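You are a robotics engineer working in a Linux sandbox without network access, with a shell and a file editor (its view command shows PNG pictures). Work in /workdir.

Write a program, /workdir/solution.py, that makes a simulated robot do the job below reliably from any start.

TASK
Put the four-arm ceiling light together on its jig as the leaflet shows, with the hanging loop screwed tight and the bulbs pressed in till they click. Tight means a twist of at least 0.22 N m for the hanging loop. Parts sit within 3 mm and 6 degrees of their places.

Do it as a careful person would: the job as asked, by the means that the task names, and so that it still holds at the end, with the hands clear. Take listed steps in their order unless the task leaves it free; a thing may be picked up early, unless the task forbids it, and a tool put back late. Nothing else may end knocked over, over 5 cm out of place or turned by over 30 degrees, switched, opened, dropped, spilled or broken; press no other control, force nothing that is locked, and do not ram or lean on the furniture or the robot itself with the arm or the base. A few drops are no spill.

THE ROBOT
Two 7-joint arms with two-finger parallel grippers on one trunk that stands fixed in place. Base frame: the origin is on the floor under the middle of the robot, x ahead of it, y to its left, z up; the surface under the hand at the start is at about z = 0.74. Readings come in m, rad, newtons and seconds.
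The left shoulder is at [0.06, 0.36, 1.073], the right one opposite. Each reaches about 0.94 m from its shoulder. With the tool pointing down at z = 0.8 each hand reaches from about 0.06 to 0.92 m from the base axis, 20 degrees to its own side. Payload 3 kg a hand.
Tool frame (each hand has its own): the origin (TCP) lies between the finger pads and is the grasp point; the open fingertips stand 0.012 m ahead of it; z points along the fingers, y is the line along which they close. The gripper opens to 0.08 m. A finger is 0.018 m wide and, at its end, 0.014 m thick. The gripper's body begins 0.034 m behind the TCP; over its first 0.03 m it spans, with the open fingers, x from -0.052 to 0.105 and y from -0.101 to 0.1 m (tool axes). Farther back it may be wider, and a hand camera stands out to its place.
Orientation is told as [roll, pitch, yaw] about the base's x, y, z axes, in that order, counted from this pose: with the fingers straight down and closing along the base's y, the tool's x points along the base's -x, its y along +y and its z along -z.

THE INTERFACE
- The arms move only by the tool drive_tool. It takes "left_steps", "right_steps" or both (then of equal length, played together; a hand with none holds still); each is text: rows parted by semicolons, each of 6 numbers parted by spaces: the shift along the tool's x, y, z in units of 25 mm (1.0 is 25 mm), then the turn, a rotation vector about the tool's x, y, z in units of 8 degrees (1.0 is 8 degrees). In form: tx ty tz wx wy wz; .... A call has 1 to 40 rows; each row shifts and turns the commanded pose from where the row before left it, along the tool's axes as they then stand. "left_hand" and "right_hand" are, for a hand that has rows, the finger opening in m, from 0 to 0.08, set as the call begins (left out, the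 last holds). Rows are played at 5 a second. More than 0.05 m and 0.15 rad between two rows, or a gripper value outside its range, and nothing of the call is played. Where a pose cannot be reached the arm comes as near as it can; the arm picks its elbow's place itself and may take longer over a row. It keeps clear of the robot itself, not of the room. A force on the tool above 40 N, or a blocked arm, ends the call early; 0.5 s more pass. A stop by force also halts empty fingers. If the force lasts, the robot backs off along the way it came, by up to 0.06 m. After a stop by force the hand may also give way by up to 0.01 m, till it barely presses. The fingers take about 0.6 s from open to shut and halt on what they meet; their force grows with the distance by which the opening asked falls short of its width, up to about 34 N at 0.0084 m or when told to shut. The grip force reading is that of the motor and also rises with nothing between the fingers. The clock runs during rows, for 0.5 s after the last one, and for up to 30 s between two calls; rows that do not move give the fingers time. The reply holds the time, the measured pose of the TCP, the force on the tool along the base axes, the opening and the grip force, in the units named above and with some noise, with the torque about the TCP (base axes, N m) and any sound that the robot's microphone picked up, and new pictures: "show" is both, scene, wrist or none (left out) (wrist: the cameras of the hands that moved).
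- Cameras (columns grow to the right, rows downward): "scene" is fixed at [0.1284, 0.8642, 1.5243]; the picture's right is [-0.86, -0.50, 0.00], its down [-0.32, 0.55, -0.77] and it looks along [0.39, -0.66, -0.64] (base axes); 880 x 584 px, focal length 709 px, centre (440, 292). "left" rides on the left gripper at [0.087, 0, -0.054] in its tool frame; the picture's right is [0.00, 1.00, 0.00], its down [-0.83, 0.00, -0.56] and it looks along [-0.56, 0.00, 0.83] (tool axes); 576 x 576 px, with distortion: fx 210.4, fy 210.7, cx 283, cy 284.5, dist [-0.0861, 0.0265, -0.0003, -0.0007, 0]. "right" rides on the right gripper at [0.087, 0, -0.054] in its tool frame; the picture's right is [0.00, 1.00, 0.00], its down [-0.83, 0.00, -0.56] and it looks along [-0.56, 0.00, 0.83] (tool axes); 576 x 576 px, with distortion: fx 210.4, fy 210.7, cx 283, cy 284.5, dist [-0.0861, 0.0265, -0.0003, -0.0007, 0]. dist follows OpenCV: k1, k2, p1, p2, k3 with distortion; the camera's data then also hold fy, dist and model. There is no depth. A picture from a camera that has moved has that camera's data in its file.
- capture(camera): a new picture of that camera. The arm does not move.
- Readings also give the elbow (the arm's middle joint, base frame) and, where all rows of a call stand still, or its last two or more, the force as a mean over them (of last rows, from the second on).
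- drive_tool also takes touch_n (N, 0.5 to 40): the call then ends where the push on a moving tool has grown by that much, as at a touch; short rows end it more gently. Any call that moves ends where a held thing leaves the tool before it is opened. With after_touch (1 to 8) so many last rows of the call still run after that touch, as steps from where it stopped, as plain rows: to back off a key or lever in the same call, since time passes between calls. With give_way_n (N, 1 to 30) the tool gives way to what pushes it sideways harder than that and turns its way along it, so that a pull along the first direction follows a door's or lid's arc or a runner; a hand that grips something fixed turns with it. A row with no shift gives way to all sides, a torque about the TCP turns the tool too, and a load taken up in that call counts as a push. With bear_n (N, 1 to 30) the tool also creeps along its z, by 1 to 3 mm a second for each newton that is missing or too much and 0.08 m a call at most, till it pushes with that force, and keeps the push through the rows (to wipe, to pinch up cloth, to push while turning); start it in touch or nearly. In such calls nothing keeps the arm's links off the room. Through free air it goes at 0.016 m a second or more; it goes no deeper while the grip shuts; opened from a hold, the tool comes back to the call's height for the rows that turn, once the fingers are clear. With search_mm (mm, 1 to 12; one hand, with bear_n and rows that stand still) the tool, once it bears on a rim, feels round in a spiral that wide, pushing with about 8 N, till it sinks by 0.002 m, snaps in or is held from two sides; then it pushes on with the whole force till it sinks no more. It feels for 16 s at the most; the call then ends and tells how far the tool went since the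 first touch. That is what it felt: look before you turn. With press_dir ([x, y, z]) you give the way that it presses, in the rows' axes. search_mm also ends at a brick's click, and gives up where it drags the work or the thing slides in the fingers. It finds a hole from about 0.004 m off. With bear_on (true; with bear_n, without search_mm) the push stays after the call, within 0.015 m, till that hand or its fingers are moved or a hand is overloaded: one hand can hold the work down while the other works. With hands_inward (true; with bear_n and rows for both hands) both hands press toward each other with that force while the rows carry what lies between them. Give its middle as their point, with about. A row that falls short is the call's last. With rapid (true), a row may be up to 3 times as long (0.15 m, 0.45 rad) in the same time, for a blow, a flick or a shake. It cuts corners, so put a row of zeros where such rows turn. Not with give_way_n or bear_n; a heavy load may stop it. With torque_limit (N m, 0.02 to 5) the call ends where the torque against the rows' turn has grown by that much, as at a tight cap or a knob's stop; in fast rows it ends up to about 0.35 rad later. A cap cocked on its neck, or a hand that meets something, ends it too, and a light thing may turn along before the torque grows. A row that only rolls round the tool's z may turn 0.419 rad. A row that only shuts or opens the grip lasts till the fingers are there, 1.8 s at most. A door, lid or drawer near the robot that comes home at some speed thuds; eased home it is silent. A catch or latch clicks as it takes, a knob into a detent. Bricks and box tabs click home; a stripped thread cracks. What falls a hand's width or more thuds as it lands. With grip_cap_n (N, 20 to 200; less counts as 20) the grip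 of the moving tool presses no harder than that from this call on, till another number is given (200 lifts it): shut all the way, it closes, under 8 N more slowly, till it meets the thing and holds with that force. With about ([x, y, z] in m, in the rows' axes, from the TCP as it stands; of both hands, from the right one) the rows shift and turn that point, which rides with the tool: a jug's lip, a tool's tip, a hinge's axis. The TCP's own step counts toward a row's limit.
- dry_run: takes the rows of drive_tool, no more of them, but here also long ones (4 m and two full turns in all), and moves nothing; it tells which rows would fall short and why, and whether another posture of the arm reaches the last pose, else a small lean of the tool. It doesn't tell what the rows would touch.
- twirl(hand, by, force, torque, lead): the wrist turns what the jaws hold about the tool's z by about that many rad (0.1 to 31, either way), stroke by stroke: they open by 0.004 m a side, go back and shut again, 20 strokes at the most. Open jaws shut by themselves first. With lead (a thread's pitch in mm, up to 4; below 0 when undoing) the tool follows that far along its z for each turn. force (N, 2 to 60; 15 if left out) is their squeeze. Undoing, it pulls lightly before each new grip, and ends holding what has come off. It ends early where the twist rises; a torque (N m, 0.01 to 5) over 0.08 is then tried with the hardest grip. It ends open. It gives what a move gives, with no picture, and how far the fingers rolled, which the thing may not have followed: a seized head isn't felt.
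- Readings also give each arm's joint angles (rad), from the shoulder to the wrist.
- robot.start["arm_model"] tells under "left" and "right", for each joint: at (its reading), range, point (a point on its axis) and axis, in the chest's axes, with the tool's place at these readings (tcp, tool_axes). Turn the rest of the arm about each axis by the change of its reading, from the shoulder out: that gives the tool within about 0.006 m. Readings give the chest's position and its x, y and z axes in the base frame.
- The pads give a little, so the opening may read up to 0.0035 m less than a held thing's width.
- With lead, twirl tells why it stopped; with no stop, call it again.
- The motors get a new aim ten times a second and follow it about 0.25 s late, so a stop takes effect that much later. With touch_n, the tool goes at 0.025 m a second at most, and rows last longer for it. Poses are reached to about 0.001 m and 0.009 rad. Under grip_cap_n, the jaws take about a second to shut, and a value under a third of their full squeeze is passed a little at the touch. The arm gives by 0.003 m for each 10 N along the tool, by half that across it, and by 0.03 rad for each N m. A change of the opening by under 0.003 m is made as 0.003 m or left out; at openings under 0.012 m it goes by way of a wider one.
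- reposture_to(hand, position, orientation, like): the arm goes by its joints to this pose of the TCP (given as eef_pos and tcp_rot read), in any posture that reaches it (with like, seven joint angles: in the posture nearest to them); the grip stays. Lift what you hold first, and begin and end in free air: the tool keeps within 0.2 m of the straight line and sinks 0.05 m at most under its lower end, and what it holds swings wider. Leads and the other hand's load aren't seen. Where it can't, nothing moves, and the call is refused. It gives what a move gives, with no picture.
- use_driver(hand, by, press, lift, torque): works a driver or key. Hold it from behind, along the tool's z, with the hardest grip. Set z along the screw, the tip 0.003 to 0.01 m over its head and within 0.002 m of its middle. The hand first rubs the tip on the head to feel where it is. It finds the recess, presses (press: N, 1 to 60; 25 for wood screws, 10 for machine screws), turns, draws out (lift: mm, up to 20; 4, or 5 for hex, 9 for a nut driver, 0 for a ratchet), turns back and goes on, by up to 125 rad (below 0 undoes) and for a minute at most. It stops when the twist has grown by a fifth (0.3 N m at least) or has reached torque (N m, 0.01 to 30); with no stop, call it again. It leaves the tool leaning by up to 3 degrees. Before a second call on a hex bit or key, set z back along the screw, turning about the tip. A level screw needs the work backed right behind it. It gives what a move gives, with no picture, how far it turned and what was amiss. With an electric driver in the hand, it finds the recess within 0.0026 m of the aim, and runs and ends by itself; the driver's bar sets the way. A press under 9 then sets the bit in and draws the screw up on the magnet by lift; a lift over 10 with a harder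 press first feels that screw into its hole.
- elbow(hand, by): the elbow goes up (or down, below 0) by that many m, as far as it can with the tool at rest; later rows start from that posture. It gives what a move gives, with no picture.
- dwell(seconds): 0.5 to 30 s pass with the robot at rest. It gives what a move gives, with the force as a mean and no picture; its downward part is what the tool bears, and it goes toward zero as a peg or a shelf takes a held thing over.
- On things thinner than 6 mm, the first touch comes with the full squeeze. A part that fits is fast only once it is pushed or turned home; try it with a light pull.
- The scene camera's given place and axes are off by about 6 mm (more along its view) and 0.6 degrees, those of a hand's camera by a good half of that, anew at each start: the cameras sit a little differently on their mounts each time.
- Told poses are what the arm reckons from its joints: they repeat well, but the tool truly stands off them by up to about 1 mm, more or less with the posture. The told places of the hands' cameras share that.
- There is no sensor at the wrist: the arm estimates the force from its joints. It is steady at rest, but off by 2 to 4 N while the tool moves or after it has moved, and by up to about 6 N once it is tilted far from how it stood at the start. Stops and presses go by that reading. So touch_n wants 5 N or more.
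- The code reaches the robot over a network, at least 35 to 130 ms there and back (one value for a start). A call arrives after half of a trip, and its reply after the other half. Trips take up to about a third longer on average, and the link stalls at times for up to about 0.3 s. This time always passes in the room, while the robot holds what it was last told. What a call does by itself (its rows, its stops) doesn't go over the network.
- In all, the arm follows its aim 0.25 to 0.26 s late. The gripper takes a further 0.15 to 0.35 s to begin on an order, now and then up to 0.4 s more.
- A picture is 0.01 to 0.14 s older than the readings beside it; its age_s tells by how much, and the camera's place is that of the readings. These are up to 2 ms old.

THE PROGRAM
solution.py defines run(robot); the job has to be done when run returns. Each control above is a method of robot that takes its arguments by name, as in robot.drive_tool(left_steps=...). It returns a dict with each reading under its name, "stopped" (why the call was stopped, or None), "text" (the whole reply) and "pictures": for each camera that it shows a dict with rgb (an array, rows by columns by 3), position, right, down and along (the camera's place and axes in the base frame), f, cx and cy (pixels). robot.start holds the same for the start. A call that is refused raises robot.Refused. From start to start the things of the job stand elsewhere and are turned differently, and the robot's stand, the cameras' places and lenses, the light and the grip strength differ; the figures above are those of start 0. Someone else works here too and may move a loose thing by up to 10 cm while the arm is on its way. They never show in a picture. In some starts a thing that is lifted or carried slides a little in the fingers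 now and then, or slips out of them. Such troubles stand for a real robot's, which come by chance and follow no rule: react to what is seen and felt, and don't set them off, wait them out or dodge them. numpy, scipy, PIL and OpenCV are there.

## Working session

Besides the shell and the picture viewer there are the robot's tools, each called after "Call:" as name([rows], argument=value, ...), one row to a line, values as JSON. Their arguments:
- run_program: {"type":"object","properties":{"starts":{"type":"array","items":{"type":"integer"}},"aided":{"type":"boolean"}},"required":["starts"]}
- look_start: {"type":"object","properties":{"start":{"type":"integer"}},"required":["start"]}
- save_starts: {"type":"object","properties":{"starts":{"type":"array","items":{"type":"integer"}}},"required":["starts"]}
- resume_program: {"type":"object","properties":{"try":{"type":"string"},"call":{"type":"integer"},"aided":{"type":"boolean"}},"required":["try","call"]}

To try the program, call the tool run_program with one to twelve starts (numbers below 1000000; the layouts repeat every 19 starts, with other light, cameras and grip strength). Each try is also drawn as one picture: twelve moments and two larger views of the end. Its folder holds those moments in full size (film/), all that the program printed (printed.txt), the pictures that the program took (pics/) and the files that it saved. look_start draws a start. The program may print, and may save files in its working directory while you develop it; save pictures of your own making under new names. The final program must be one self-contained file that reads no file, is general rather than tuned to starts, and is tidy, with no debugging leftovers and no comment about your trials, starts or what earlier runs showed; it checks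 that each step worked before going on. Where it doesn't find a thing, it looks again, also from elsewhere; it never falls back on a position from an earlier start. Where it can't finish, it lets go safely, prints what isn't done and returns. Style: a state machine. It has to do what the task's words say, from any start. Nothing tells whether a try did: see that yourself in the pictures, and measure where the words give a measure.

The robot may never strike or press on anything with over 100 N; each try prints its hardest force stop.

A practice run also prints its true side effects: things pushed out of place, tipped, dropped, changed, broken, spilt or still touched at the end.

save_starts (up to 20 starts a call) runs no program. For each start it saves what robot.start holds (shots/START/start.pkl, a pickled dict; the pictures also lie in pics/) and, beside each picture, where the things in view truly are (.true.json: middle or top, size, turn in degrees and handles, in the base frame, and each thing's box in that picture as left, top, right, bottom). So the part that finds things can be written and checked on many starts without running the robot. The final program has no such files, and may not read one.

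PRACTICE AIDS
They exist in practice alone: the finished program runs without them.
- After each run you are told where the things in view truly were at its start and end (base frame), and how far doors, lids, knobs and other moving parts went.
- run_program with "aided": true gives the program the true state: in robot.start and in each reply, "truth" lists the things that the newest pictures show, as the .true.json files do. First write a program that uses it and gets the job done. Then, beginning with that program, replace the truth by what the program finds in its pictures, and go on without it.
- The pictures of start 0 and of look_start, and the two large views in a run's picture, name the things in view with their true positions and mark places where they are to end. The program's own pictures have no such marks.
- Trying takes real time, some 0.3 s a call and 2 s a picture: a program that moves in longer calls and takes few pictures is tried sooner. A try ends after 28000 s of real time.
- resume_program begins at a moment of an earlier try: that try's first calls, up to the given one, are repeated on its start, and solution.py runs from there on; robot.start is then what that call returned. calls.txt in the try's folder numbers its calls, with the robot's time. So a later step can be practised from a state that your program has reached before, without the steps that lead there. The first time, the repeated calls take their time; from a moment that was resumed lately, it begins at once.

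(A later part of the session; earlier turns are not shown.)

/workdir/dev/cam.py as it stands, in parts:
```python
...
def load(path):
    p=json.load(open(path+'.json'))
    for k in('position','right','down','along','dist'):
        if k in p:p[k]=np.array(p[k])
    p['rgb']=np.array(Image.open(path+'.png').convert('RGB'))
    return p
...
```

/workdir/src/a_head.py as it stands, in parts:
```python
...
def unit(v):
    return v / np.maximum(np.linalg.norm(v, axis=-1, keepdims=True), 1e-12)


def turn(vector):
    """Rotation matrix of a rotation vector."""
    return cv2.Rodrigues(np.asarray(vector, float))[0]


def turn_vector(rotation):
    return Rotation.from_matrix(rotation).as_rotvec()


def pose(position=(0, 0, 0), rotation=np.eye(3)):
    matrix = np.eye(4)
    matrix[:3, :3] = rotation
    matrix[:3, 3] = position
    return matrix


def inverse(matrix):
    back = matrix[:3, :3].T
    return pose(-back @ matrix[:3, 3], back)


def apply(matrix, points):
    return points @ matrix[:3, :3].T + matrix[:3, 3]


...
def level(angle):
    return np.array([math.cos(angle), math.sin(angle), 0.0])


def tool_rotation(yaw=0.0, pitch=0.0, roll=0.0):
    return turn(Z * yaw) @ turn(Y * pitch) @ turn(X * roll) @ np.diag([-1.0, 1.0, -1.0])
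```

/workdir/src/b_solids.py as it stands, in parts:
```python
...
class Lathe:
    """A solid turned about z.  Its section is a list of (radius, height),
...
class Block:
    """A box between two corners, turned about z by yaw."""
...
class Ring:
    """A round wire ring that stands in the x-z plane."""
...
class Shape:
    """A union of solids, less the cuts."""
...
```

Call:
run_program(starts=[12,13,14,15,16,17,18,19], aided=true)

```text
start 12: the program ran to its end; ended at 50 s after 14 calls; force stops 0; side effects: none; picture: runs/007_start12/film.png
truly, at the start (base frame, m): light arm middle [0.543, 0.134, 0.777], turned -101.0 degrees; glass dish middle [0.741, 0.005, 0.747], turned 75.0 degrees; candle tube middle [0.538, -0.079, 0.76], turned 67.0 degrees; light arm middle [0.468, -0.006, 0.777], turned 65.0 degrees; glass dish middle [0.462, -0.159, 0.747], turned 68.0 degrees; candle tube middle [0.599, -0.233, 0.76], turned 130.0 degrees; light arm middle [0.714, 0.277, 0.777], turned 52.0 degrees; glass dish middle [0.713, -0.151, 0.747], turned 7.0 degrees; candle tube middle [0.645, -0.332, 0.76], turned -95.0 degrees; light arm middle [0.602, 0.331, 0.777], turned 133.0 degrees; glass dish middle [0.844, -0.467, 0.747], turned 123.0 degrees; candle tube middle [0.584, -0.309, 0.76], turned 88.0 degrees; brass column middle [0.738, 0.44, 0.783], turned -35.0 degrees; candle bulb middle [0.515, -0.247, 0.752], turned -58.0 degrees; candle bulb middle [0.504, -0.364, 0.752], turned -45.0 degrees; candle bulb middle [0.842, -0.332, 0.752], turned -27.0 degrees
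truly, at the end (base frame, m): light arm middle [0.543, 0.134, 0.777], turned -101.0 degrees; glass dish middle [0.741, 0.005, 0.747], turned 75.0 degrees; candle tube middle [0.538, -0.079, 0.76], turned 67.0 degrees; light arm middle [0.468, -0.006, 0.777], turned 65.0 degrees; glass dish middle [0.462, -0.159, 0.747], turned 68.0 degrees; candle tube middle [0.599, -0.233, 0.76], turned 130.0 degrees; light arm middle [0.714, 0.277, 0.777], turned 52.0 degrees; glass dish middle [0.713, -0.151, 0.747], turned 7.0 degrees; candle tube middle [0.645, -0.332, 0.76], turned -95.0 degrees; light arm middle [0.602, 0.331, 0.777], turned 133.0 degrees; glass dish middle [0.844, -0.467, 0.747], turned 123.0 degrees; candle tube middle [0.584, -0.309, 0.76], turned 88.0 degrees; brass column middle [0.738, 0.44, 0.783], turned -35.0 degrees; candle bulb middle [0.515, -0.247, 0.752], turned -58.0 degrees; candle bulb middle [0.504, -0.364, 0.752], turned -45.0 degrees; candle bulb middle [0.842, -0.332, 0.752], turned -27.0 degrees

start 13: the program ran to its end; ended at 50 s after 14 calls; force stops 0; side effects: none; picture: runs/007_start13/film.png
truly, at the start (base frame, m): light arm middle [0.614, 0.445, 0.777], turned -122.0 degrees; glass dish middle [0.475, -0.264, 0.747], turned 80.0 degrees; candle tube middle [0.528, -0.33, 0.76], turned 6.0 degrees; light arm middle [0.493, 0.125, 0.777], turned 171.0 degrees; glass dish middle [0.51, -0.031, 0.747], turned -16.0 degrees; candle tube middle [0.791, 0.117, 0.76], turned 78.0 degrees; light arm middle [0.735, 0.206, 0.777], turned -71.0 degrees; glass dish middle [0.934, -0.245, 0.747], turned -52.0 degrees; candle tube middle [0.916, -0.351, 0.76], turned -73.0 degrees; light arm middle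 [0.734, 0.519, 0.777], turned -64.0 degrees; glass dish middle [0.705, -0.203, 0.747], turned -112.0 degrees; candle tube middle [0.574, -0.141, 0.76], turned 127.0 degrees; brass column middle [0.918, 0.379, 0.783], turned -41.0 degrees; candle bulb middle [0.693, -0.055, 0.752], turned 11.0 degrees; candle bulb middle [0.789, -0.075, 0.752], turned 59.0 degrees; candle bulb middle [0.654, -0.128, 0.752], turned 64.0 degrees
truly, at the end (base frame, m): light arm middle [0.614, 0.445, 0.777], turned -122.0 degrees; glass dish middle [0.475, -0.264, 0.747], turned 80.0 degrees; candle tube middle [0.528, -0.33, 0.76], turned 6.0 degrees; light arm middle [0.493, 0.125, 0.777], turned 171.0 degrees; glass dish middle [0.51, -0.031, 0.747], turned -16.0 degrees; candle tube middle [0.791, 0.117, 0.76], turned 78.0 degrees; light arm middle [0.735, 0.206, 0.777], turned -71.0 degrees; glass dish middle [0.934, -0.245, 0.747], turned -52.0 degrees; candle tube middle [0.916, -0.351, 0.76], turned -73.0 degrees; light arm middle [0.734, 0.519, 0.777], turned -64.0 degrees; glass dish middle [0.705, -0.203, 0.747], turned -112.0 degrees; candle tube middle [0.574, -0.141, 0.76], turned 127.0 degrees; brass column middle [0.918, 0.379, 0.783], turned -41.0 degrees; candle bulb middle [0.693, -0.055, 0.752], turned 11.0 degrees; candle bulb middle [0.789, -0.075, 0.752], turned 59.0 degrees; candle bulb middle [0.654, -0.128, 0.752], turned 64.0 degrees

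start 14: the program ran to its end; ended at 50 s after 14 calls; force stops 0; side effects: none; picture: runs/007_start14/film.png
truly, at the start (base frame, m): light arm middle [0.713, 0.201, 0.777], turned -160.0 degrees; glass dish middle [0.518, -0.173, 0.747], turned -158.0 degrees; candle tube middle [0.525, -0.044, 0.76], turned 58.0 degrees; light arm middle [0.492, 0.097, 0.777], turned 31.0 degrees; glass dish middle [0.358, -0.226, 0.747], turned -93.0 degrees; candle tube middle [0.765, -0.016, 0.76], turned 176.0 degrees; light arm middle [0.669, 0.279, 0.777], turned 165.0 degrees; glass dish middle [0.857, -0.29, 0.747], turned -179.0 degrees; candle tube middle [0.734, -0.498, 0.76], turned 77.0 degrees; light arm middle [0.461, 0.32, 0.777], turned -120.0 degrees; glass dish middle [0.707, -0.212, 0.747], turned -73.0 degrees; candle tube middle [0.593, 0.042, 0.76], turned 74.0 degrees; brass column middle [0.609, 0.366, 0.783], turned -86.0 degrees; candle bulb middle [0.736, -0.133, 0.752], turned 49.0 degrees; candle bulb middle [0.723, -0.418, 0.752], turned -113.0 degrees; candle bulb middle [0.521, -0.317, 0.752], turned -167.0 degrees
truly, at the end (base frame, m): light arm middle [0.713, 0.201, 0.777], turned -160.0 degrees; glass dish middle [0.518, -0.173, 0.747], turned -158.0 degrees; candle tube middle [0.525, -0.044, 0.76], turned 58.0 degrees; light arm middle [0.492, 0.097, 0.777], turned 31.0 degrees; glass dish middle [0.358, -0.226, 0.747], turned -93.0 degrees; candle tube middle [0.765, -0.016, 0.76], turned 176.0 degrees; light arm middle [0.669, 0.279, 0.777], turned 165.0 degrees; glass dish middle [0.857, -0.29, 0.747], turned -179.0 degrees; candle tube middle [0.734, -0.498, 0.76], turned 77.0 degrees; light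 arm middle [0.461, 0.32, 0.777], turned -120.0 degrees; glass dish middle [0.707, -0.212, 0.747], turned -73.0 degrees; candle tube middle [0.593, 0.042, 0.76], turned 74.0 degrees; brass column middle [0.609, 0.366, 0.783], turned -86.0 degrees; candle bulb middle [0.736, -0.133, 0.752], turned 49.0 degrees; candle bulb middle [0.723, -0.418, 0.752], turned -113.0 degrees; candle bulb middle [0.521, -0.317, 0.752], turned -167.0 degrees

start 15: the program ran to its end; ended at 50 s after 14 calls; force stops 0; side effects: none; picture: runs/007_start15/film.png
truly, at the start (base frame, m): light arm middle [0.663, 0.366, 0.777], turned -23.0 degrees; glass dish middle [0.598, 0.115, 0.747], turned -149.0 degrees; candle tube middle [0.644, -0.003, 0.76], turned -65.0 degrees; light arm middle [0.492, 0.397, 0.777], turned 58.0 degrees; glass dish middle [0.736, -0.143, 0.747], turned -79.0 degrees; candle tube middle [0.49, 0.058, 0.76], turned 32.0 degrees; light arm middle [0.525, 0.574, 0.777], turned -3.0 degrees; glass dish middle [0.798, 0.099, 0.747], turned -176.0 degrees; candle tube middle [0.852, -0.177, 0.76], turned 108.0 degrees; light arm middle [0.79, 0.339, 0.777], turned -61.0 degrees; glass dish middle [0.542, -0.067, 0.747], turned -177.0 degrees; candle tube middle [0.566, -0.242, 0.76], turned -178.0 degrees; brass column middle [0.767, 0.545, 0.783], turned 89.0 degrees; candle bulb middle [0.772, 0.007, 0.752], turned -163.0 degrees; candle bulb middle [0.874, -0.361, 0.752], turned 113.0 degrees; candle bulb middle [0.496, -0.163, 0.752], turned -135.0 degrees
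truly, at the end (base frame, m): light arm middle [0.663, 0.366, 0.777], turned -23.0 degrees; glass dish middle [0.598, 0.115, 0.747], turned -149.0 degrees; candle tube middle [0.644, -0.003, 0.76], turned -65.0 degrees; light arm middle [0.492, 0.397, 0.777], turned 58.0 degrees; glass dish middle [0.736, -0.143, 0.747], turned -79.0 degrees; candle tube middle [0.49, 0.058, 0.76], turned 32.0 degrees; light arm middle [0.525, 0.574, 0.777], turned -3.0 degrees; glass dish middle [0.798, 0.099, 0.747], turned -176.0 degrees; candle tube middle [0.852, -0.177, 0.76], turned 108.0 degrees; light arm middle [0.79, 0.339, 0.777], turned -61.0 degrees; glass dish middle [0.542, -0.067, 0.747], turned -177.0 degrees; candle tube middle [0.566, -0.242, 0.76], turned -178.0 degrees; brass column middle [0.767, 0.545, 0.783], turned 89.0 degrees; candle bulb middle [0.772, 0.007, 0.752], turned -163.0 degrees; candle bulb middle [0.874, -0.361, 0.752], turned 113.0 degrees; candle bulb middle [0.496, -0.163, 0.752], turned -135.0 degrees

start 16: the program ran to its end; ended at 49 s after 14 calls; force stops 0; side effects: none; picture: runs/007_start16/film.png
truly, at the start (base frame, m): light arm middle [0.63, 0.423, 0.777], turned -11.0 degrees; glass dish middle [0.595, -0.261, 0.747], turned -116.0 degrees; candle tube middle [0.558, -0.118, 0.76], turned -156.0 degrees; light arm middle [0.526, 0.346, 0.777], turned -7.0 degrees; glass dish middle [0.589, -0.369, 0.747], turned -58.0 degrees; candle tube middle [0.577, 0.048, 0.76], turned -82.0 degrees; light arm middle [0.805, 0.332, 0.777], turned -175.0 degrees; glass dish middle [0.74, -0.082, 0.747], turned -53.0 degrees; candle tube middle [0.933, -0.314, 0.76], turned -167.0 degrees; light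 arm middle [0.756, 0.195, 0.777], turned 107.0 degrees; glass dish middle [0.802, -0.2, 0.747], turned -85.0 degrees; candle tube middle [0.481, -0.334, 0.76], turned -144.0 degrees; brass column middle [0.352, 0.186, 0.783], turned -82.0 degrees; candle bulb middle [0.695, -0.393, 0.752], turned -99.0 degrees; candle bulb middle [0.638, -0.146, 0.752], turned -69.0 degrees; candle bulb middle [0.548, -0.059, 0.752], turned -101.0 degrees
truly, at the end (base frame, m): light arm middle [0.63, 0.423, 0.777], turned -11.0 degrees; glass dish middle [0.595, -0.261, 0.747], turned -116.0 degrees; candle tube middle [0.558, -0.118, 0.76], turned -156.0 degrees; light arm middle [0.526, 0.346, 0.777], turned -7.0 degrees; glass dish middle [0.589, -0.369, 0.747], turned -58.0 degrees; candle tube middle [0.577, 0.048, 0.76], turned -82.0 degrees; light arm middle [0.805, 0.332, 0.777], turned -175.0 degrees; glass dish middle [0.74, -0.082, 0.747], turned -53.0 degrees; candle tube middle [0.933, -0.314, 0.76], turned -167.0 degrees; light arm middle [0.756, 0.195, 0.777], turned 107.0 degrees; glass dish middle [0.802, -0.2, 0.747], turned -85.0 degrees; candle tube middle [0.481, -0.334, 0.76], turned -144.0 degrees; brass column middle [0.352, 0.186, 0.783], turned -82.0 degrees; candle bulb middle [0.695, -0.393, 0.752], turned -99.0 degrees; candle bulb middle [0.638, -0.146, 0.752], turned -69.0 degrees; candle bulb middle [0.548, -0.059, 0.752], turned -101.0 degrees

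start 17: the program ran to its end; ended at 50 s after 14 calls; force stops 0; side effects: none; picture: runs/007_start17/film.png
truly, at the start (base frame, m): light arm middle [0.877, 0.443, 0.777], turned 174.0 degrees; glass dish middle [0.552, 0.037, 0.747], turned 57.0 degrees; candle tube middle [0.498, 0.306, 0.76], turned -173.0 degrees; light arm middle [0.636, 0.266, 0.777], turned -68.0 degrees; glass dish middle [0.938, -0.278, 0.747], turned -35.0 degrees; candle tube middle [0.474, -0.001, 0.76], turned 121.0 degrees; light arm middle [0.75, 0.408, 0.777], turned 121.0 degrees; glass dish middle [0.663, -0.122, 0.747], turned 109.0 degrees; candle tube middle [0.69, 0.023, 0.76], turned -106.0 degrees; light arm middle [0.574, 0.501, 0.777], turned -169.0 degrees; glass dish middle [0.569, -0.355, 0.747], turned -170.0 degrees; candle tube middle [0.671, -0.044, 0.76], turned 66.0 degrees; brass column middle [0.861, 0.539, 0.783], turned -142.0 degrees; candle bulb middle [0.468, -0.161, 0.752], turned -9.0 degrees; candle bulb middle [0.666, -0.316, 0.752], turned 8.0 degrees; candle bulb middle [0.858, -0.194, 0.752], turned -55.0 degrees
truly, at the end (base frame, m): light arm middle [0.877, 0.443, 0.777], turned 174.0 degrees; glass dish middle [0.552, 0.037, 0.747], turned 57.0 degrees; candle tube middle [0.498, 0.306, 0.76], turned -173.0 degrees; light arm middle [0.636, 0.266, 0.777], turned -68.0 degrees; glass dish middle [0.938, -0.278, 0.747], turned -35.0 degrees; candle tube middle [0.474, -0.001, 0.76], turned 121.0 degrees; light arm middle [0.75, 0.408, 0.777], turned 121.0 degrees; glass dish middle [0.663, -0.122, 0.747], turned 109.0 degrees; candle tube middle [0.69, 0.023, 0.76], turned -106.0 degrees; light arm middle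 [0.574, 0.501, 0.777], turned -169.0 degrees; glass dish middle [0.569, -0.355, 0.747], turned -170.0 degrees; candle tube middle [0.671, -0.044, 0.76], turned 66.0 degrees; brass column middle [0.861, 0.539, 0.783], turned -142.0 degrees; candle bulb middle [0.468, -0.161, 0.752], turned -9.0 degrees; candle bulb middle [0.666, -0.316, 0.752], turned 8.0 degrees; candle bulb middle [0.858, -0.194, 0.752], turned -55.0 degrees

start 18: the program ran to its end; ended at 49 s after 14 calls; force stops 0; side effects: none; picture: runs/007_start18/film.png
truly, at the start (base frame, m): light arm middle [0.452, 0.146, 0.777], turned 102.0 degrees; glass dish middle [0.706, -0.122, 0.747], turned -158.0 degrees; candle tube middle [0.649, -0.353, 0.76], turned -115.0 degrees; light arm middle [0.578, 0.076, 0.777], turned -82.0 degrees; glass dish middle [0.935, -0.25, 0.747], turned -120.0 degrees; candle tube middle [0.489, 0.016, 0.76], turned 23.0 degrees; light arm middle [0.734, 0.168, 0.777], turned 4.0 degrees; glass dish middle [0.516, -0.062, 0.747], turned -137.0 degrees; candle tube middle [0.626, -0.119, 0.76], turned 101.0 degrees; light arm middle [0.584, 0.239, 0.777], turned 51.0 degrees; glass dish middle [0.44, -0.23, 0.747], turned -134.0 degrees; candle tube middle [0.622, -0.285, 0.76], turned -45.0 degrees; brass column middle [0.853, 0.402, 0.783], turned -48.0 degrees; candle bulb middle [0.726, -0.415, 0.752], turned 99.0 degrees; candle bulb middle [0.803, -0.18, 0.752], turned 35.0 degrees; candle bulb middle [0.754, -0.278, 0.752], turned 1.0 degrees
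truly, at the end (base frame, m): light arm middle [0.452, 0.146, 0.777], turned 102.0 degrees; glass dish middle [0.706, -0.122, 0.747], turned -158.0 degrees; candle tube middle [0.649, -0.353, 0.76], turned -115.0 degrees; light arm middle [0.578, 0.076, 0.777], turned -82.0 degrees; glass dish middle [0.935, -0.25, 0.747], turned -120.0 degrees; candle tube middle [0.489, 0.016, 0.76], turned 23.0 degrees; light arm middle [0.734, 0.168, 0.777], turned 4.0 degrees; glass dish middle [0.516, -0.062, 0.747], turned -137.0 degrees; candle tube middle [0.626, -0.119, 0.76], turned 101.0 degrees; light arm middle [0.584, 0.239, 0.777], turned 51.0 degrees; glass dish middle [0.44, -0.23, 0.747], turned -134.0 degrees; candle tube middle [0.622, -0.285, 0.76], turned -45.0 degrees; brass column middle [0.853, 0.402, 0.783], turned -48.0 degrees; candle bulb middle [0.726, -0.415, 0.752], turned 99.0 degrees; candle bulb middle [0.803, -0.18, 0.752], turned 35.0 degrees; candle bulb middle [0.754, -0.278, 0.752], turned 1.0 degrees

start 19: the program ran to its end; ended at 49 s after 14 calls; force stops 0; side effects: none; picture: runs/007_start19/film.png
truly, at the start (base frame, m): light arm middle [0.47, 0.331, 0.777], turned -15.0 degrees; glass dish middle [0.458, -0.032, 0.747], turned 61.0 degrees; candle tube middle [0.472, 0.18, 0.76], turned -149.0 degrees; light arm middle [0.613, 0.561, 0.777], turned -141.0 degrees; glass dish middle [0.56, -0.207, 0.747], turned -89.0 degrees; candle tube middle [0.575, -0.275, 0.76], turned -53.0 degrees; light arm middle [0.789, 0.341, 0.777], turned -109.0 degrees; glass dish middle [0.615, -0.041, 0.747], turned 99.0 degrees; candle tube middle [0.565, 0.112, 0.76], turned 23.0 degrees; light arm middle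 [0.586, 0.22, 0.777], turned 39.0 degrees; glass dish middle [0.773, -0.092, 0.747], turned -81.0 degrees; candle tube middle [0.553, -0.374, 0.76], turned 140.0 degrees; brass column middle [0.695, 0.381, 0.783], turned 11.0 degrees; candle bulb middle [0.731, -0.01, 0.752], turned 118.0 degrees; candle bulb middle [0.718, -0.186, 0.752], turned 100.0 degrees; candle bulb middle [0.883, -0.139, 0.752], turned -10.0 degrees
truly, at the end (base frame, m): light arm middle [0.47, 0.331, 0.777], turned -15.0 degrees; glass dish middle [0.458, -0.032, 0.747], turned 61.0 degrees; candle tube middle [0.472, 0.18, 0.76], turned -149.0 degrees; light arm middle [0.613, 0.561, 0.777], turned -141.0 degrees; glass dish middle [0.56, -0.207, 0.747], turned -89.0 degrees; candle tube middle [0.575, -0.275, 0.76], turned -53.0 degrees; light arm middle [0.789, 0.341, 0.777], turned -109.0 degrees; glass dish middle [0.615, -0.041, 0.747], turned 99.0 degrees; candle tube middle [0.565, 0.112, 0.76], turned 23.0 degrees; light arm middle [0.586, 0.22, 0.777], turned 39.0 degrees; glass dish middle [0.773, -0.092, 0.747], turned -81.0 degrees; candle tube middle [0.553, -0.374, 0.76], turned 140.0 degrees; brass column middle [0.695, 0.381, 0.783], turned 11.0 degrees; candle bulb middle [0.731, -0.01, 0.752], turned 118.0 degrees; candle bulb middle [0.718, -0.186, 0.752], turned 100.0 degrees; candle bulb middle [0.883, -0.139, 0.752], turned -10.0 degrees
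```

```bash
cd /workdir
cd dev; python3 -c "
import pickle,glob,numpy as np
from PIL import Image
fs=sorted(glob.glob('../runs/00[567]*/survey.pkl'),key=lambda f:int(f.split('start')[1].split('/')[0]))
im=Image.new('RGB',(1750,1360))
for i,f in enumerate(fs):
    st,o=pickle.load(open(f,'rb'))
    im.paste(Image.fromarray(o[5]['pictures']['left']['rgb'][40:380,113:463]).rotate(180),((i%5)*350,(i//5)*340))
im.save('a.png')
"
```

```text
(no output)
```

View /workdir/dev/a.png

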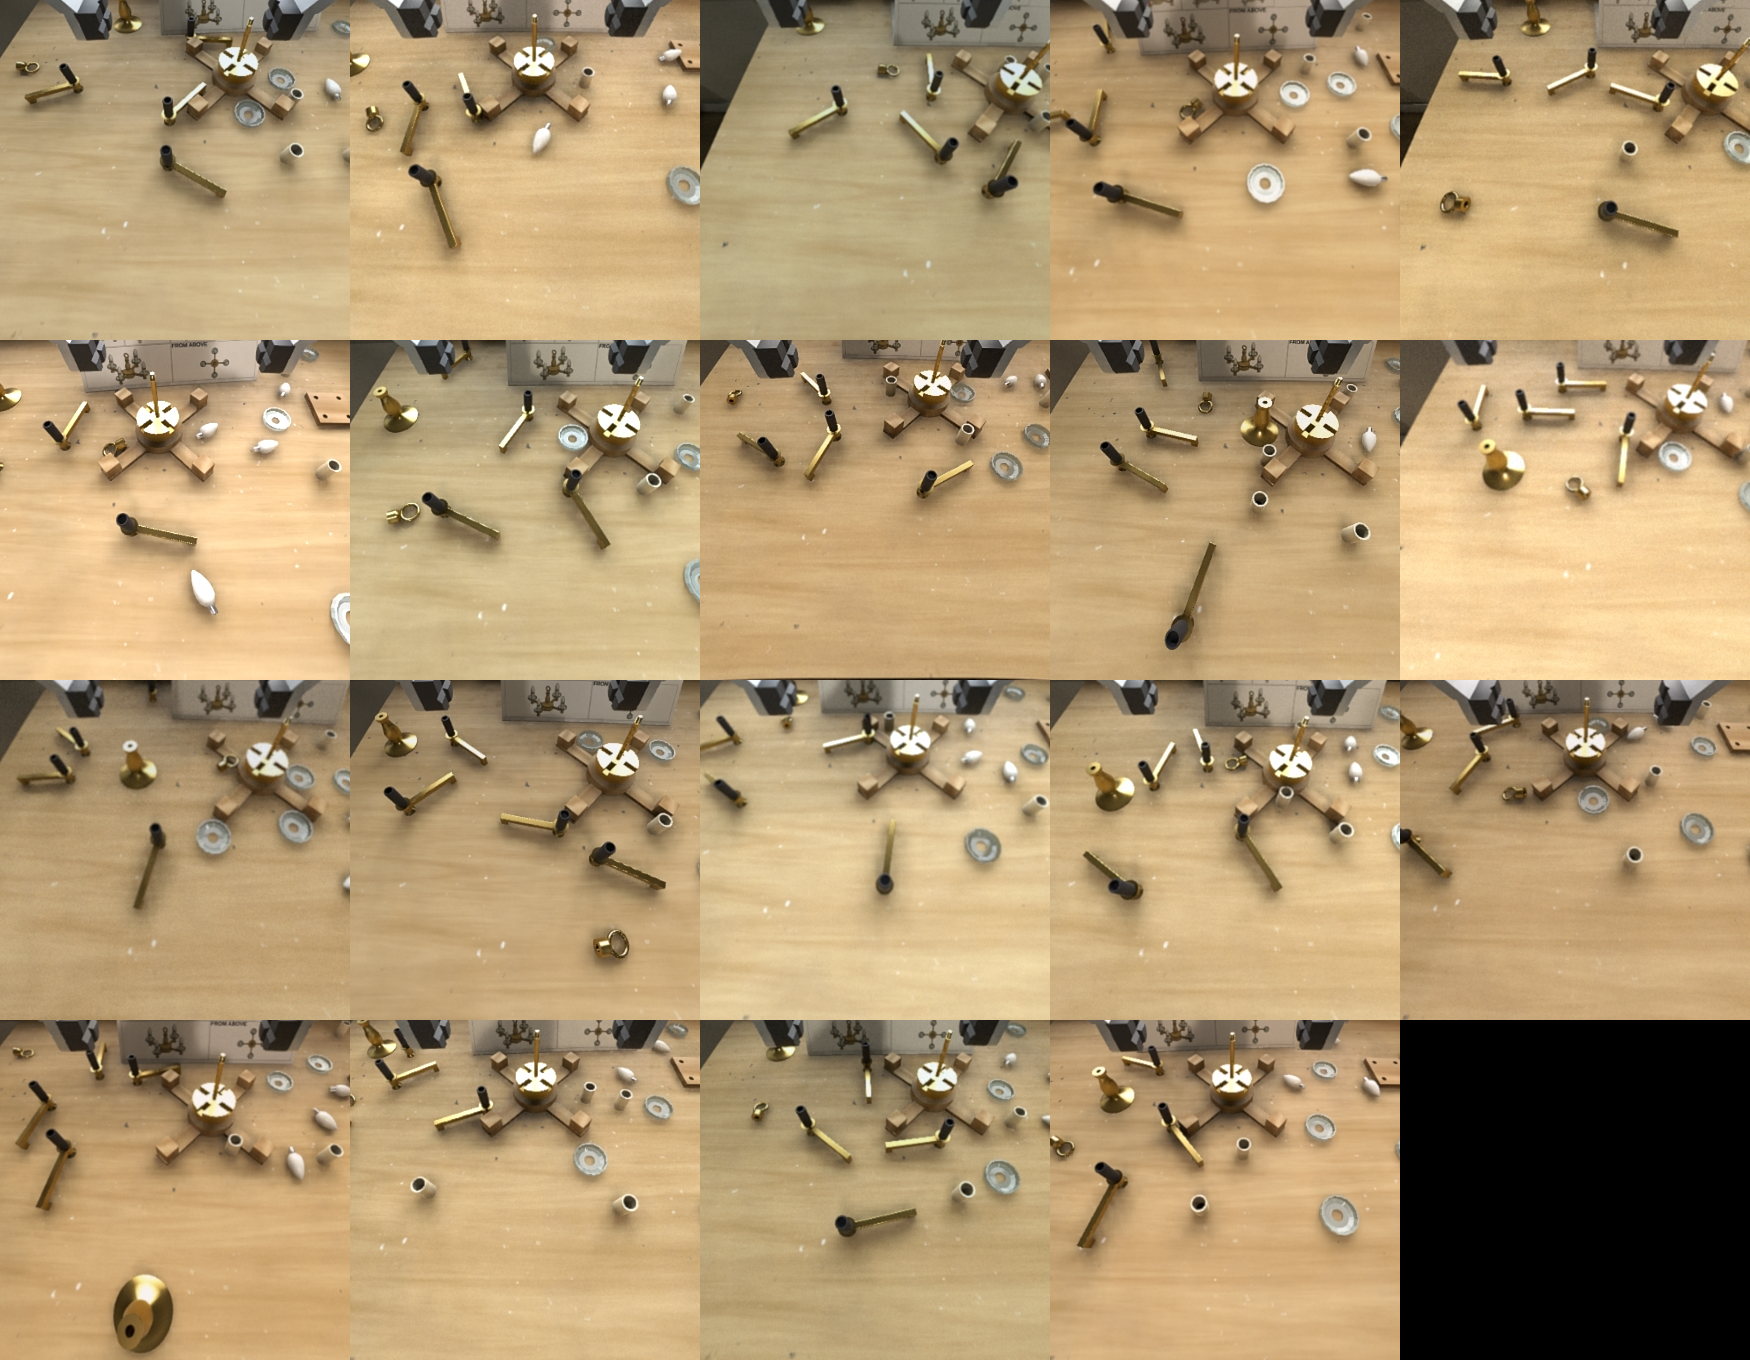

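```bash
cd /workdir/src && cat > c_parts.py <<'EOF'


# --------------------------------------------------- drawings of the parts

LINE = "line"
QUARTERS = [k * math.pi / 2 for k in range(4)]

JIG = Shape(
    Lathe("brass", (0, 25), (38, 25), (38, 58.8, LINE), (3.9, 58.8), (3.9, 155.2, LINE), (0, 155.2)),
    Lathe("wood", (0, 0), (46, 0), (46, 25, LINE), (0, 25)),
    *[Block("wood", (101, -14, -1), (129, 14, 35), a) for a in QUARTERS],
    *[Block("wood", (0, -14, -1), (105, 14, 9), a) for a in QUARTERS],
    cuts=[Block("brass", (13.9, -5.1, 48), (38, 5.1, 58.8), a) for a in QUARTERS]
    + [Block("brass", (14.2, -4.8, 48.3), (40, 4.8, 60), a) for a in QUARTERS])

ARM = Shape(
    Block("brass", (-100.5, -4.5, 13.2), (0, 4.5, 24.2)),
    Block("brass", (-100.5, -4.5, 0), (-88.6, 4.5, 14)),
    Lathe("brass", (0, 0), (10.7, 0, LINE), (6, 6), (8.8, 10), (8.8, 23), (12.9, 26), (12.9, 29, LINE), (0, 29)),
    Lathe("black", (0, 28), (8.45, 28), (8.45, 73.8), (7.3, 75), (6.1, 75, LINE), (5.4, 73.5), (5.4, 63), (0, 63)))

COLUMN = Shape(
    Lathe("brass", (4.4, 0), (38, 0), (38, 3, LINE), (14, 11), (8.5, 16), (11.5, 20), (15.8, 32), (16.8, 42),
          (12.5, 56), (8.2, 70), (12, 79), (12, 85, LINE), (4.4, 85, LINE)))

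LOOP = Shape(
    Lathe("brass", (0, 12), (4.3, 12), (4.3, 0, LINE), (10.45, 0, LINE), (10.45, 13, LINE), (6.5, 18.8), (0, 18.8)),
    Ring("brass", 31.7, 13.5, 2.6))

DISH = Shape(
    Lathe("glass", (9.15, 0, LINE), (18, 0), (28.7, 6), (28.7, 14.3, LINE), (26, 14.3, LINE), (25.5, 8), (17, 4),
          (9.15, 4, LINE)))

TUBE = Shape(Lathe("cream", (9.4, 0, LINE), (11.75, 0, LINE), (11.75, 41.2, LINE), (9.4, 41.2, LINE)))

BULB = Shape(
    Lathe("steel", (0, 0), (4.9, 0, LINE), (4.9, 11), (0, 11)),
    Lathe("white", (0, 10), (5.4, 10), (10.2, 15), (12.45, 22), (12.3, 30), (9.7, 41), (5.7, 50), (1.9, 56), (0, 56.5)))

SOCKET_RADIUS = 115 * MM    # from the rod to a socket of the finished light
POST_TOP = 35 * MM          # heights on the jig, over the bench
HUB_TOP = 59 * MM
ROD_TIP = 155 * MM
CUP_TOP = 29 * MM           # heights on an arm, over its foot
SOCKET_TOP = 75 * MM


def finger_blocks(opening):
    """Boxes (middle, half size) round both fingers, in the tool frame."""
    gap = opening / 2
    return [(np.array([0, side * (gap + (inner + outer) / 2), (back + front) / 2]),
             np.array([half, (outer - inner) / 2, (front - back) / 2]))
            for side in (-1, 1)
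            for half, inner, outer, back, front in ((0.009, 0.0, 0.0145, -0.007, 0.012),
                                                    (0.010, 0.003, 0.021, -0.020, -0.007),
                                                    (0.011, 0.003, 0.027, -0.036, -0.020))]


CORNERS = np.array([[i, j, k] for i in (-1, 1) for j in (-1, 1) for k in (-1, 1)])
EOF
cat > d_view.py <<'EOF'


# ---------------------------------------------------------------- pictures

def sigmoid(x):
    return 0.5 + 0.5 * np.tanh(0.5 * x)


def blur(image, sigma):
    return cv2.GaussianBlur(image, (0, 0), sigma)


def sample(image, uv, how=cv2.INTER_LINEAR):
    """The image at any array of (column, row) positions."""
    flat = uv.reshape(-1, 2).astype(np.float32)
    padded = np.zeros((len(flat) // 1024 + 1, 1024, 2), np.float32)
    padded.reshape(-1, 2)[:len(flat)] = flat
    values = cv2.remap(image, padded, None, how, borderMode=cv2.BORDER_CONSTANT)
    return values.reshape(-1, *image.shape[2:])[:len(flat)].reshape(*uv.shape[:-1], *image.shape[2:])


class View:
    """One picture of a hand camera, with the pose of the tool at that time."""

    def __init__(self, picture, tool, opening, mount):
        self.rgb = np.asarray(picture["rgb"], np.uint8)
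        left, _, right = np.linalg.svd(np.array([picture[k] for k in ("right", "down", "along")]).T)
        self.told = pose(picture["position"], left @ right)
        self.focal = np.array([picture["f"], picture.get("fy", picture["f"])])
        self.centre = np.array([picture["cx"], picture["cy"]])
        self.lens = np.array(picture.get("dist", np.zeros(5)), float)
        self.tool, self.opening = tool, opening
        self.remount(mount)

    def remount(self, mount):
        """Corrects the camera's told place by the calibration of its mount."""
        self.frame = self.told @ mount
        self.eye = self.frame[:3, 3]
        self.clear = self.past_the_hand()
        self.cached_colours = None

    def project(self, points):
        q = (points - self.eye.astype(points.dtype)) @ self.frame[:3, :3].astype(points.dtype)
        depth = np.maximum(q[..., 2], 1e-3)
        x, y = q[..., 0] / depth, q[..., 1] / depth
        k1, k2, p1, p2, k3 = self.lens.tolist()
        r2 = np.minimum(x * x + y * y, 6)
        gain = 1 + r2 * (k1 + r2 * (k2 + r2 * k3))
        u = x * gain + 2 * p1 * x * y + p2 * (r2 + 2 * x * x)
        v = y * gain + 2 * p2 * x * y + p1 * (r2 + 2 * y * y)
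        return np.stack([u * float(self.focal[0]) + float(self.centre[0]),
                         v * float(self.focal[1]) + float(self.centre[1])], -1)

    def rays(self, uv):
        camera = np.array([[self.focal[0], 0, self.centre[0]], [0, self.focal[1], self.centre[1]], [0, 0, 1]])
        flat = cv2.undistortPointsIter(uv.reshape(-1, 1, 2).astype(float), camera, self.lens, None, None,
                                       (cv2.TERM_CRITERIA_COUNT, 25, 0))[:, 0]
        return unit(np.c_[flat, np.ones(len(flat))] @ self.frame[:3, :3].T).reshape(*uv.shape[:-1], 3)

    def past_the_hand(self):
        """Mask of the pixels that the hand itself leaves free, and of those below its body."""
        height, width = self.rgb.shape[:2]
        edge = self.project(apply(self.tool, np.array([[0.027, y, -0.031] for y in np.linspace(-0.1, 0.1, 21)])))
        body = np.zeros((height, width), np.uint8)
        cv2.fillPoly(body, [np.int32(np.vstack([edge, [[2 * width, 2 * height], [-width, 2 * height]]]))], 1)
        body[:2], body[:, :2], body[:, -2:] = 1, 1, 1
        fingers = body.copy()
        for middle, half in finger_blocks(self.opening):
            corners = self.project(apply(self.tool, middle + CORNERS * (half + 1.5 * MM)))
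            cv2.fillConvexPoly(fingers, cv2.convexHull(np.int32(np.round(corners))), 1)
        self.past_body = 1 - body
        return 1 - fingers

    def shows(self, uv):
        return sample(self.clear, uv, cv2.INTER_NEAREST) > 0

    def against_bench(self):
        """Brightness, redness and yellowness of each pixel against the bare bench round it."""
        logs = np.log(blur(self.rgb.astype(np.float32), 0.7) + 6)
        red, green, blue = cv2.split(logs)
        tones = cv2.merge([(red + green) / 2, red - green, green - blue])
        small = np.ascontiguousarray(tones[2::4, 2::4])
        rows, columns = np.mgrid[2:tones.shape[0]:4, 2:tones.shape[1]:4]
        ray = self.rays(np.stack([columns, rows], -1))
        spot = self.eye + ray * ((BENCH - self.eye[2]) / np.minimum(ray[..., 2], -1e-3))[..., None]
        over = (self.clear[2::4, 2::4] > 0) & (np.abs(spot[..., 0] - 0.62) < 0.34) & (np.abs(spot[..., 1]) < 0.7)
        wooden = over & (small[..., 1] + small[..., 2] > 0.3)
        known = small[wooden] if wooden.sum() > 50 else small.reshape(-1, 3)
        usual = np.median(known[known[:, 0] >= np.percentile(known[:, 0], 30)], 0)
        bench = np.broadcast_to(usual, small.shape)
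        for _ in range(3):
            off = (small - bench) / np.float32([0.45, 0.05, 0.08])
            weight = np.exp(-0.5 * (off * off).sum(-1, keepdims=True)) * self.clear[2::4, 2::4, None]
            bench = (blur(small * weight, 7) + 0.02 * usual) / (blur(weight, 7)[..., None] + 0.02)
        return tones - cv2.resize(bench, tones.shape[1::-1])


def calibrate(views):
    """Where a hand camera truly sits on its mount, and the height of the bench.

    Specks of the bench must fall on the same spot in all views."""
    told = np.array([view.told for view in views])

    def mount_of(x):
        return pose(x[:3], turn(x[3:6]))

    def on_bench(x, which, rays):
        frames = (told @ mount_of(x))[which]
        down = np.einsum("nij,nj->ni", frames[:, :3, :3], rays)
        return frames[:, :2, 3] + down[:, :2] * ((x[6] - frames[:, 2, 3]) / down[:, 2])[:, None]

    x = np.r_[np.zeros(6), BENCH]
    for cell, reach in ((1.5 * MM, 18), (1.0 * MM, 4)):
        first, second, rays, partners = matched_specks(views, x[6], cell, reach)
        if len(first) < 40:
            return None

        def misfit(x):
            gaps = on_bench(x, first, rays) - on_bench(x, second, partners)
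            return np.r_[gaps.ravel(), 0.3 * (x[6] - BENCH), 0.03 * x[:6]] / MM

        for scale in (4, 1.2, 0.4):
            x = least_squares(misfit, x, loss="cauchy", f_scale=scale, x_scale=MM).x
        for view in views:
            view.remount(mount_of(x))
    return (mount_of(x), x[6]) if np.median(np.abs(misfit(x))) < 0.8 else None


def matched_specks(views, height, cell, reach, half=8):
    """Pairs of views, with their rays (camera axes) to the same speck of the bench."""
    grid = np.stack(np.meshgrid(np.arange(0.25, 1.0, cell), np.arange(-0.7, 0.7, cell), [height], indexing="ij"), -1)
    grid = grid[:, :, 0].astype(np.float32)
    maps = []
    for view in views:
        uv = view.project(grid)
        tones = sample(view.against_bench(), uv, cv2.INTER_CUBIC)
        soft = blur(tones, 2 * MM / cell)
        steep = np.hypot(grid[..., 0] - view.eye[0], grid[..., 1] - view.eye[1]) < 1.35 * (view.eye[2] - height)
        bare = steep & view.shows(uv) & view.shows(uv + [0, 15])
        bare &= (soft[..., 0] > -0.6) & (np.abs(soft[..., 1]) < 0.06) & (np.abs(soft[..., 2]) < 0.14)
        grain = blur(tones[..., 0], 1.2 * MM / cell) - blur(tones[..., 0], 4 * MM / cell)
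        maps.append((grain, cv2.erode(bare.astype(np.uint8), np.ones((2 * half + 5,) * 2))))
    pairs, span = [], half + reach
    for i, (grain, bare) in enumerate(maps):
        inner = np.pad(bare[span:-span, span:-span], span)
        specks = cv2.goodFeaturesToTrack(grain, 60, 0.02, 12, mask=inner, blockSize=7)
        for c, r in ([] if specks is None else specks[:, 0].astype(int)):
            patch = grain[r - half:r + half + 1, c - half:c + half + 1]
            for j, (other, other_bare) in enumerate(maps):
                if j == i or not other_bare[r, c]:
                    continue
                area = other[r - span:r + span + 1, c - span:c + span + 1]
                peak = sharp_peak(cv2.matchTemplate(area, patch, cv2.TM_CCOEFF_NORMED))
                if peak is not None:
                    spots = grid[r, c], grid[r, c] + np.r_[(peak - reach) * cell, 0]
                    pairs.append((i, j, *[apply(inverse(views[k].frame), p) for k, p in zip((i, j), spots)]))
    return [np.array(column) for column in zip(*pairs)] if pairs else [[]] * 4


def sharp_peak(score):
    """Row and column, to a fraction, of a match that is good and sharp in both directions."""
    r, c = np.unravel_index(score.argmax(), score.shape)
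    if score[r, c] < 0.75 or min(r, c) == 0 or max(r, c) == len(score) - 1:
        return None
    s = score[r - 1:r + 2, c - 1:c + 2].astype(float)
    cross = (s[2, 2] + s[0, 0] - s[2, 0] - s[0, 2]) / 4
    bend = -np.array([[s[2, 1] + s[0, 1] - 2 * s[1, 1], cross], [cross, s[1, 2] + s[1, 0] - 2 * s[1, 1]]])
    if np.linalg.eigvalsh(bend)[0] < 0.02:
        return None
    return np.linalg.solve(bend, [(s[2, 1] - s[0, 1]) / 2, (s[1, 2] - s[1, 0]) / 2]) + [r, c]
EOF
cd ../dev; cat > env.py <<'EOF'
import glob,pickle,time,sys,os,json
for _f in sorted(glob.glob('/workdir/src/[a-y]_*.py')): exec(compile(open(_f).read(),_f,'exec'))
from PIL import Image,ImageDraw
np.set_printoptions(precision=2,suppress=True,linewidth=200)
def tool_of(r,side):
    a=r[side+'_tcp_rot'];return pose(r[side+'_eef_pos'],tool_rotation(a[2],a[1],a[0]))
def survey(n,cal=True):
    st,o=pickle.load(open(glob.glob(f'/workdir/runs/00[567]_start{n}/survey.pkl')[0],'rb'))
    cf=f'/workdir/dev/cal{n}.pkl';C=pickle.load(open(cf,'rb')) if cal and os.path.exists(cf) else {}
    vs={s:[View(r['pictures'][s],tool_of(r,s),r[s+'_width'],C[s][0] if C else np.eye(4)) for r in o if r['side']==s] for s in SIDES}
    T={}
    for r in [st]+o:
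        for t in r['truth']:T[(t['name'],tuple(np.round(t['centre'],2)))]=t
    return st,vs,list(T.values())
def truth_pose(t):
    c=np.array(t['centre']);y=t['yaw']*DEG;k=t['name'].split()[1]
    if k=='arm':return k,pose(np.r_[(c+level(y)*0.04375)[:2],BENCH],turn(Z*y))
    if k=='bulb':
        R=turn(Z*(y+math.pi/2))@turn(Y*t['tilt']*DEG);return k,pose(c-R[:,2]*.028,R)
    return k,pose(np.r_[c[:2],BENCH])
def sheet(ims,out='/workdir/dev/a.png',W=1750):
    x=y=h=0;pos=[];ims=[Image.fromarray(i) if isinstance(i,np.ndarray) else i for i in ims]
    for i in ims:
        if x+i.width>W:x=0;y+=h;h=0
        pos.append((x,y));x+=i.width+4;h=max(h,i.height+4)
    im=Image.new('RGB',(W,y+h))
    for i,p in zip(ims,pos):im.paste(i,p)
    im.save(out)
EOF
cat > t5.py <<'EOF'
from env import *
for n in range(int(sys.argv[1]),20,2):
    st,vs,T=survey(n,False);C={};t=time.time()
    for s in SIDES:C[s]=calibrate(vs[s])
    print(n,*[(np.r_[c[0][:3,3],turn_vector(c[0][:3,:3]),c[1]]*1e3 if c else None) for c in C.values()],round(time.time()-t,1),flush=True)
    if all(C.values()):pickle.dump(C,open(f'cal{n}.pkl','wb'))
EOF
export OMP_NUM_THREADS=1 OPENBLAS_NUM_THREADS=1; python3 t5.py 1 > o1 & python3 t5.py 2 > o2; wait; cat o1 o2 | sort -n
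```

```text
1 [  3.8    2.96  -4.3   -1.82   3.46  -0.23 740.55] [ -1.66 -25.62  41.91  -0.43   5.83  -1.52 693.18] 4.8
2 [ -2.64   3.13   4.43  -1.57   1.24   2.86 740.36] [  6.26 -16.25  28.87   2.57   3.79   3.17 708.85] 5.6
3 [  2.41  -3.21  -1.09  -2.28   2.29  -2.3  739.72] [  3.16  -0.3   -0.32  -1.95   1.93  -0.18 740.53] 4.6
4 [  0.02  23.25 -33.99   2.56   1.76   4.99 777.93] [  2.06  -1.5    1.32  -6.16   0.27  -4.58 740.32] 5.2
5 [ -1.59   2.6   -1.15  -0.19  -1.97   3.15 739.72] [  3.78   1.2   -4.35   0.57   2.47   2.89 739.9 ] 4.9
6 [  1.35  -0.72  -4.88   5.76  -3.74  -8.26 740.42] [ -2.31  -1.97  -3.6   -5.08  -1.5   -6.23 740.56] 4.4
7 [  1.03  -0.75  -1.36  -7.57   1.72   1.45 739.87] [  0.04  -5.06   5.92   6.94   2.58  -0.2  724.1 ] 5.2
8 [  1.25   3.74   3.86   0.75  -4.01   0.96 739.93] [  0.78   0.04  -2.54  -2.01   9.33   1.18 740.74] 4.0
9 [ -1.42   2.     4.78  -0.07  -2.57  -5.95 740.35] [  1.24  -0.21  -2.32   0.31   2.99  -4.35 740.78] 5.1
10 [  1.87  -1.47   7.51   2.02  -4.71   1.64 739.82] [ -0.71   4.77   3.06   2.14   4.29  -1.35 739.67] 3.2
11 [ -0.15   1.82  -3.87   0.69   4.14  -3.6  740.16] [ -2.66  30.96 -38.01  -2.73   4.94   1.99 791.57] 5.0
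12 [  0.24  -1.61   0.28  -1.82   3.55  -1.23 739.34] [ -2.     2.33   4.39 -11.97   4.78   0.04 739.92] 4.0
13 [ -3.    15.11 -20.62  -2.42   4.75   0.55 765.02] [  2.93  -2.54  -1.61   1.44  -0.48  -0.09 740.5 ] 5.2
14 [  1.7   -0.99  -3.68  -2.29  -1.81  -3.55 739.23] [ -0.51   5.65   0.34   1.7   -4.07  -2.12 739.99] 3.3
15 [  0.36   6.88  -5.53  -3.52   1.32  -3.46 739.79] [ -0.13   6.81  -8.48  -3.17   6.05   0.23 755.8 ] 4.2
16 [ -0.3  -15.92  25.26  -3.93   2.1   -0.56 713.16] [  0.84 -35.39  43.78   0.43   2.32  -6.72 684.14] 3.3
17 [  0.85  -0.01   3.42   5.96   0.86   0.34 740.13] [  3.23  -3.27  -3.52  -0.03   5.3   -5.94 740.49] 3.1
18 [  1.55  20.95 -34.79   0.78   2.98   4.64 782.33] [ -2.8   -1.7    1.81  -4.09   0.07  -6.68 740.17] 3.6
19 [ -3.07  -2.65  -4.31  -2.43  -5.53   7.15 740.21] [  1.41  -9.81  15.03  -3.64   5.4   -5.45 723.2 ] 3.8
```

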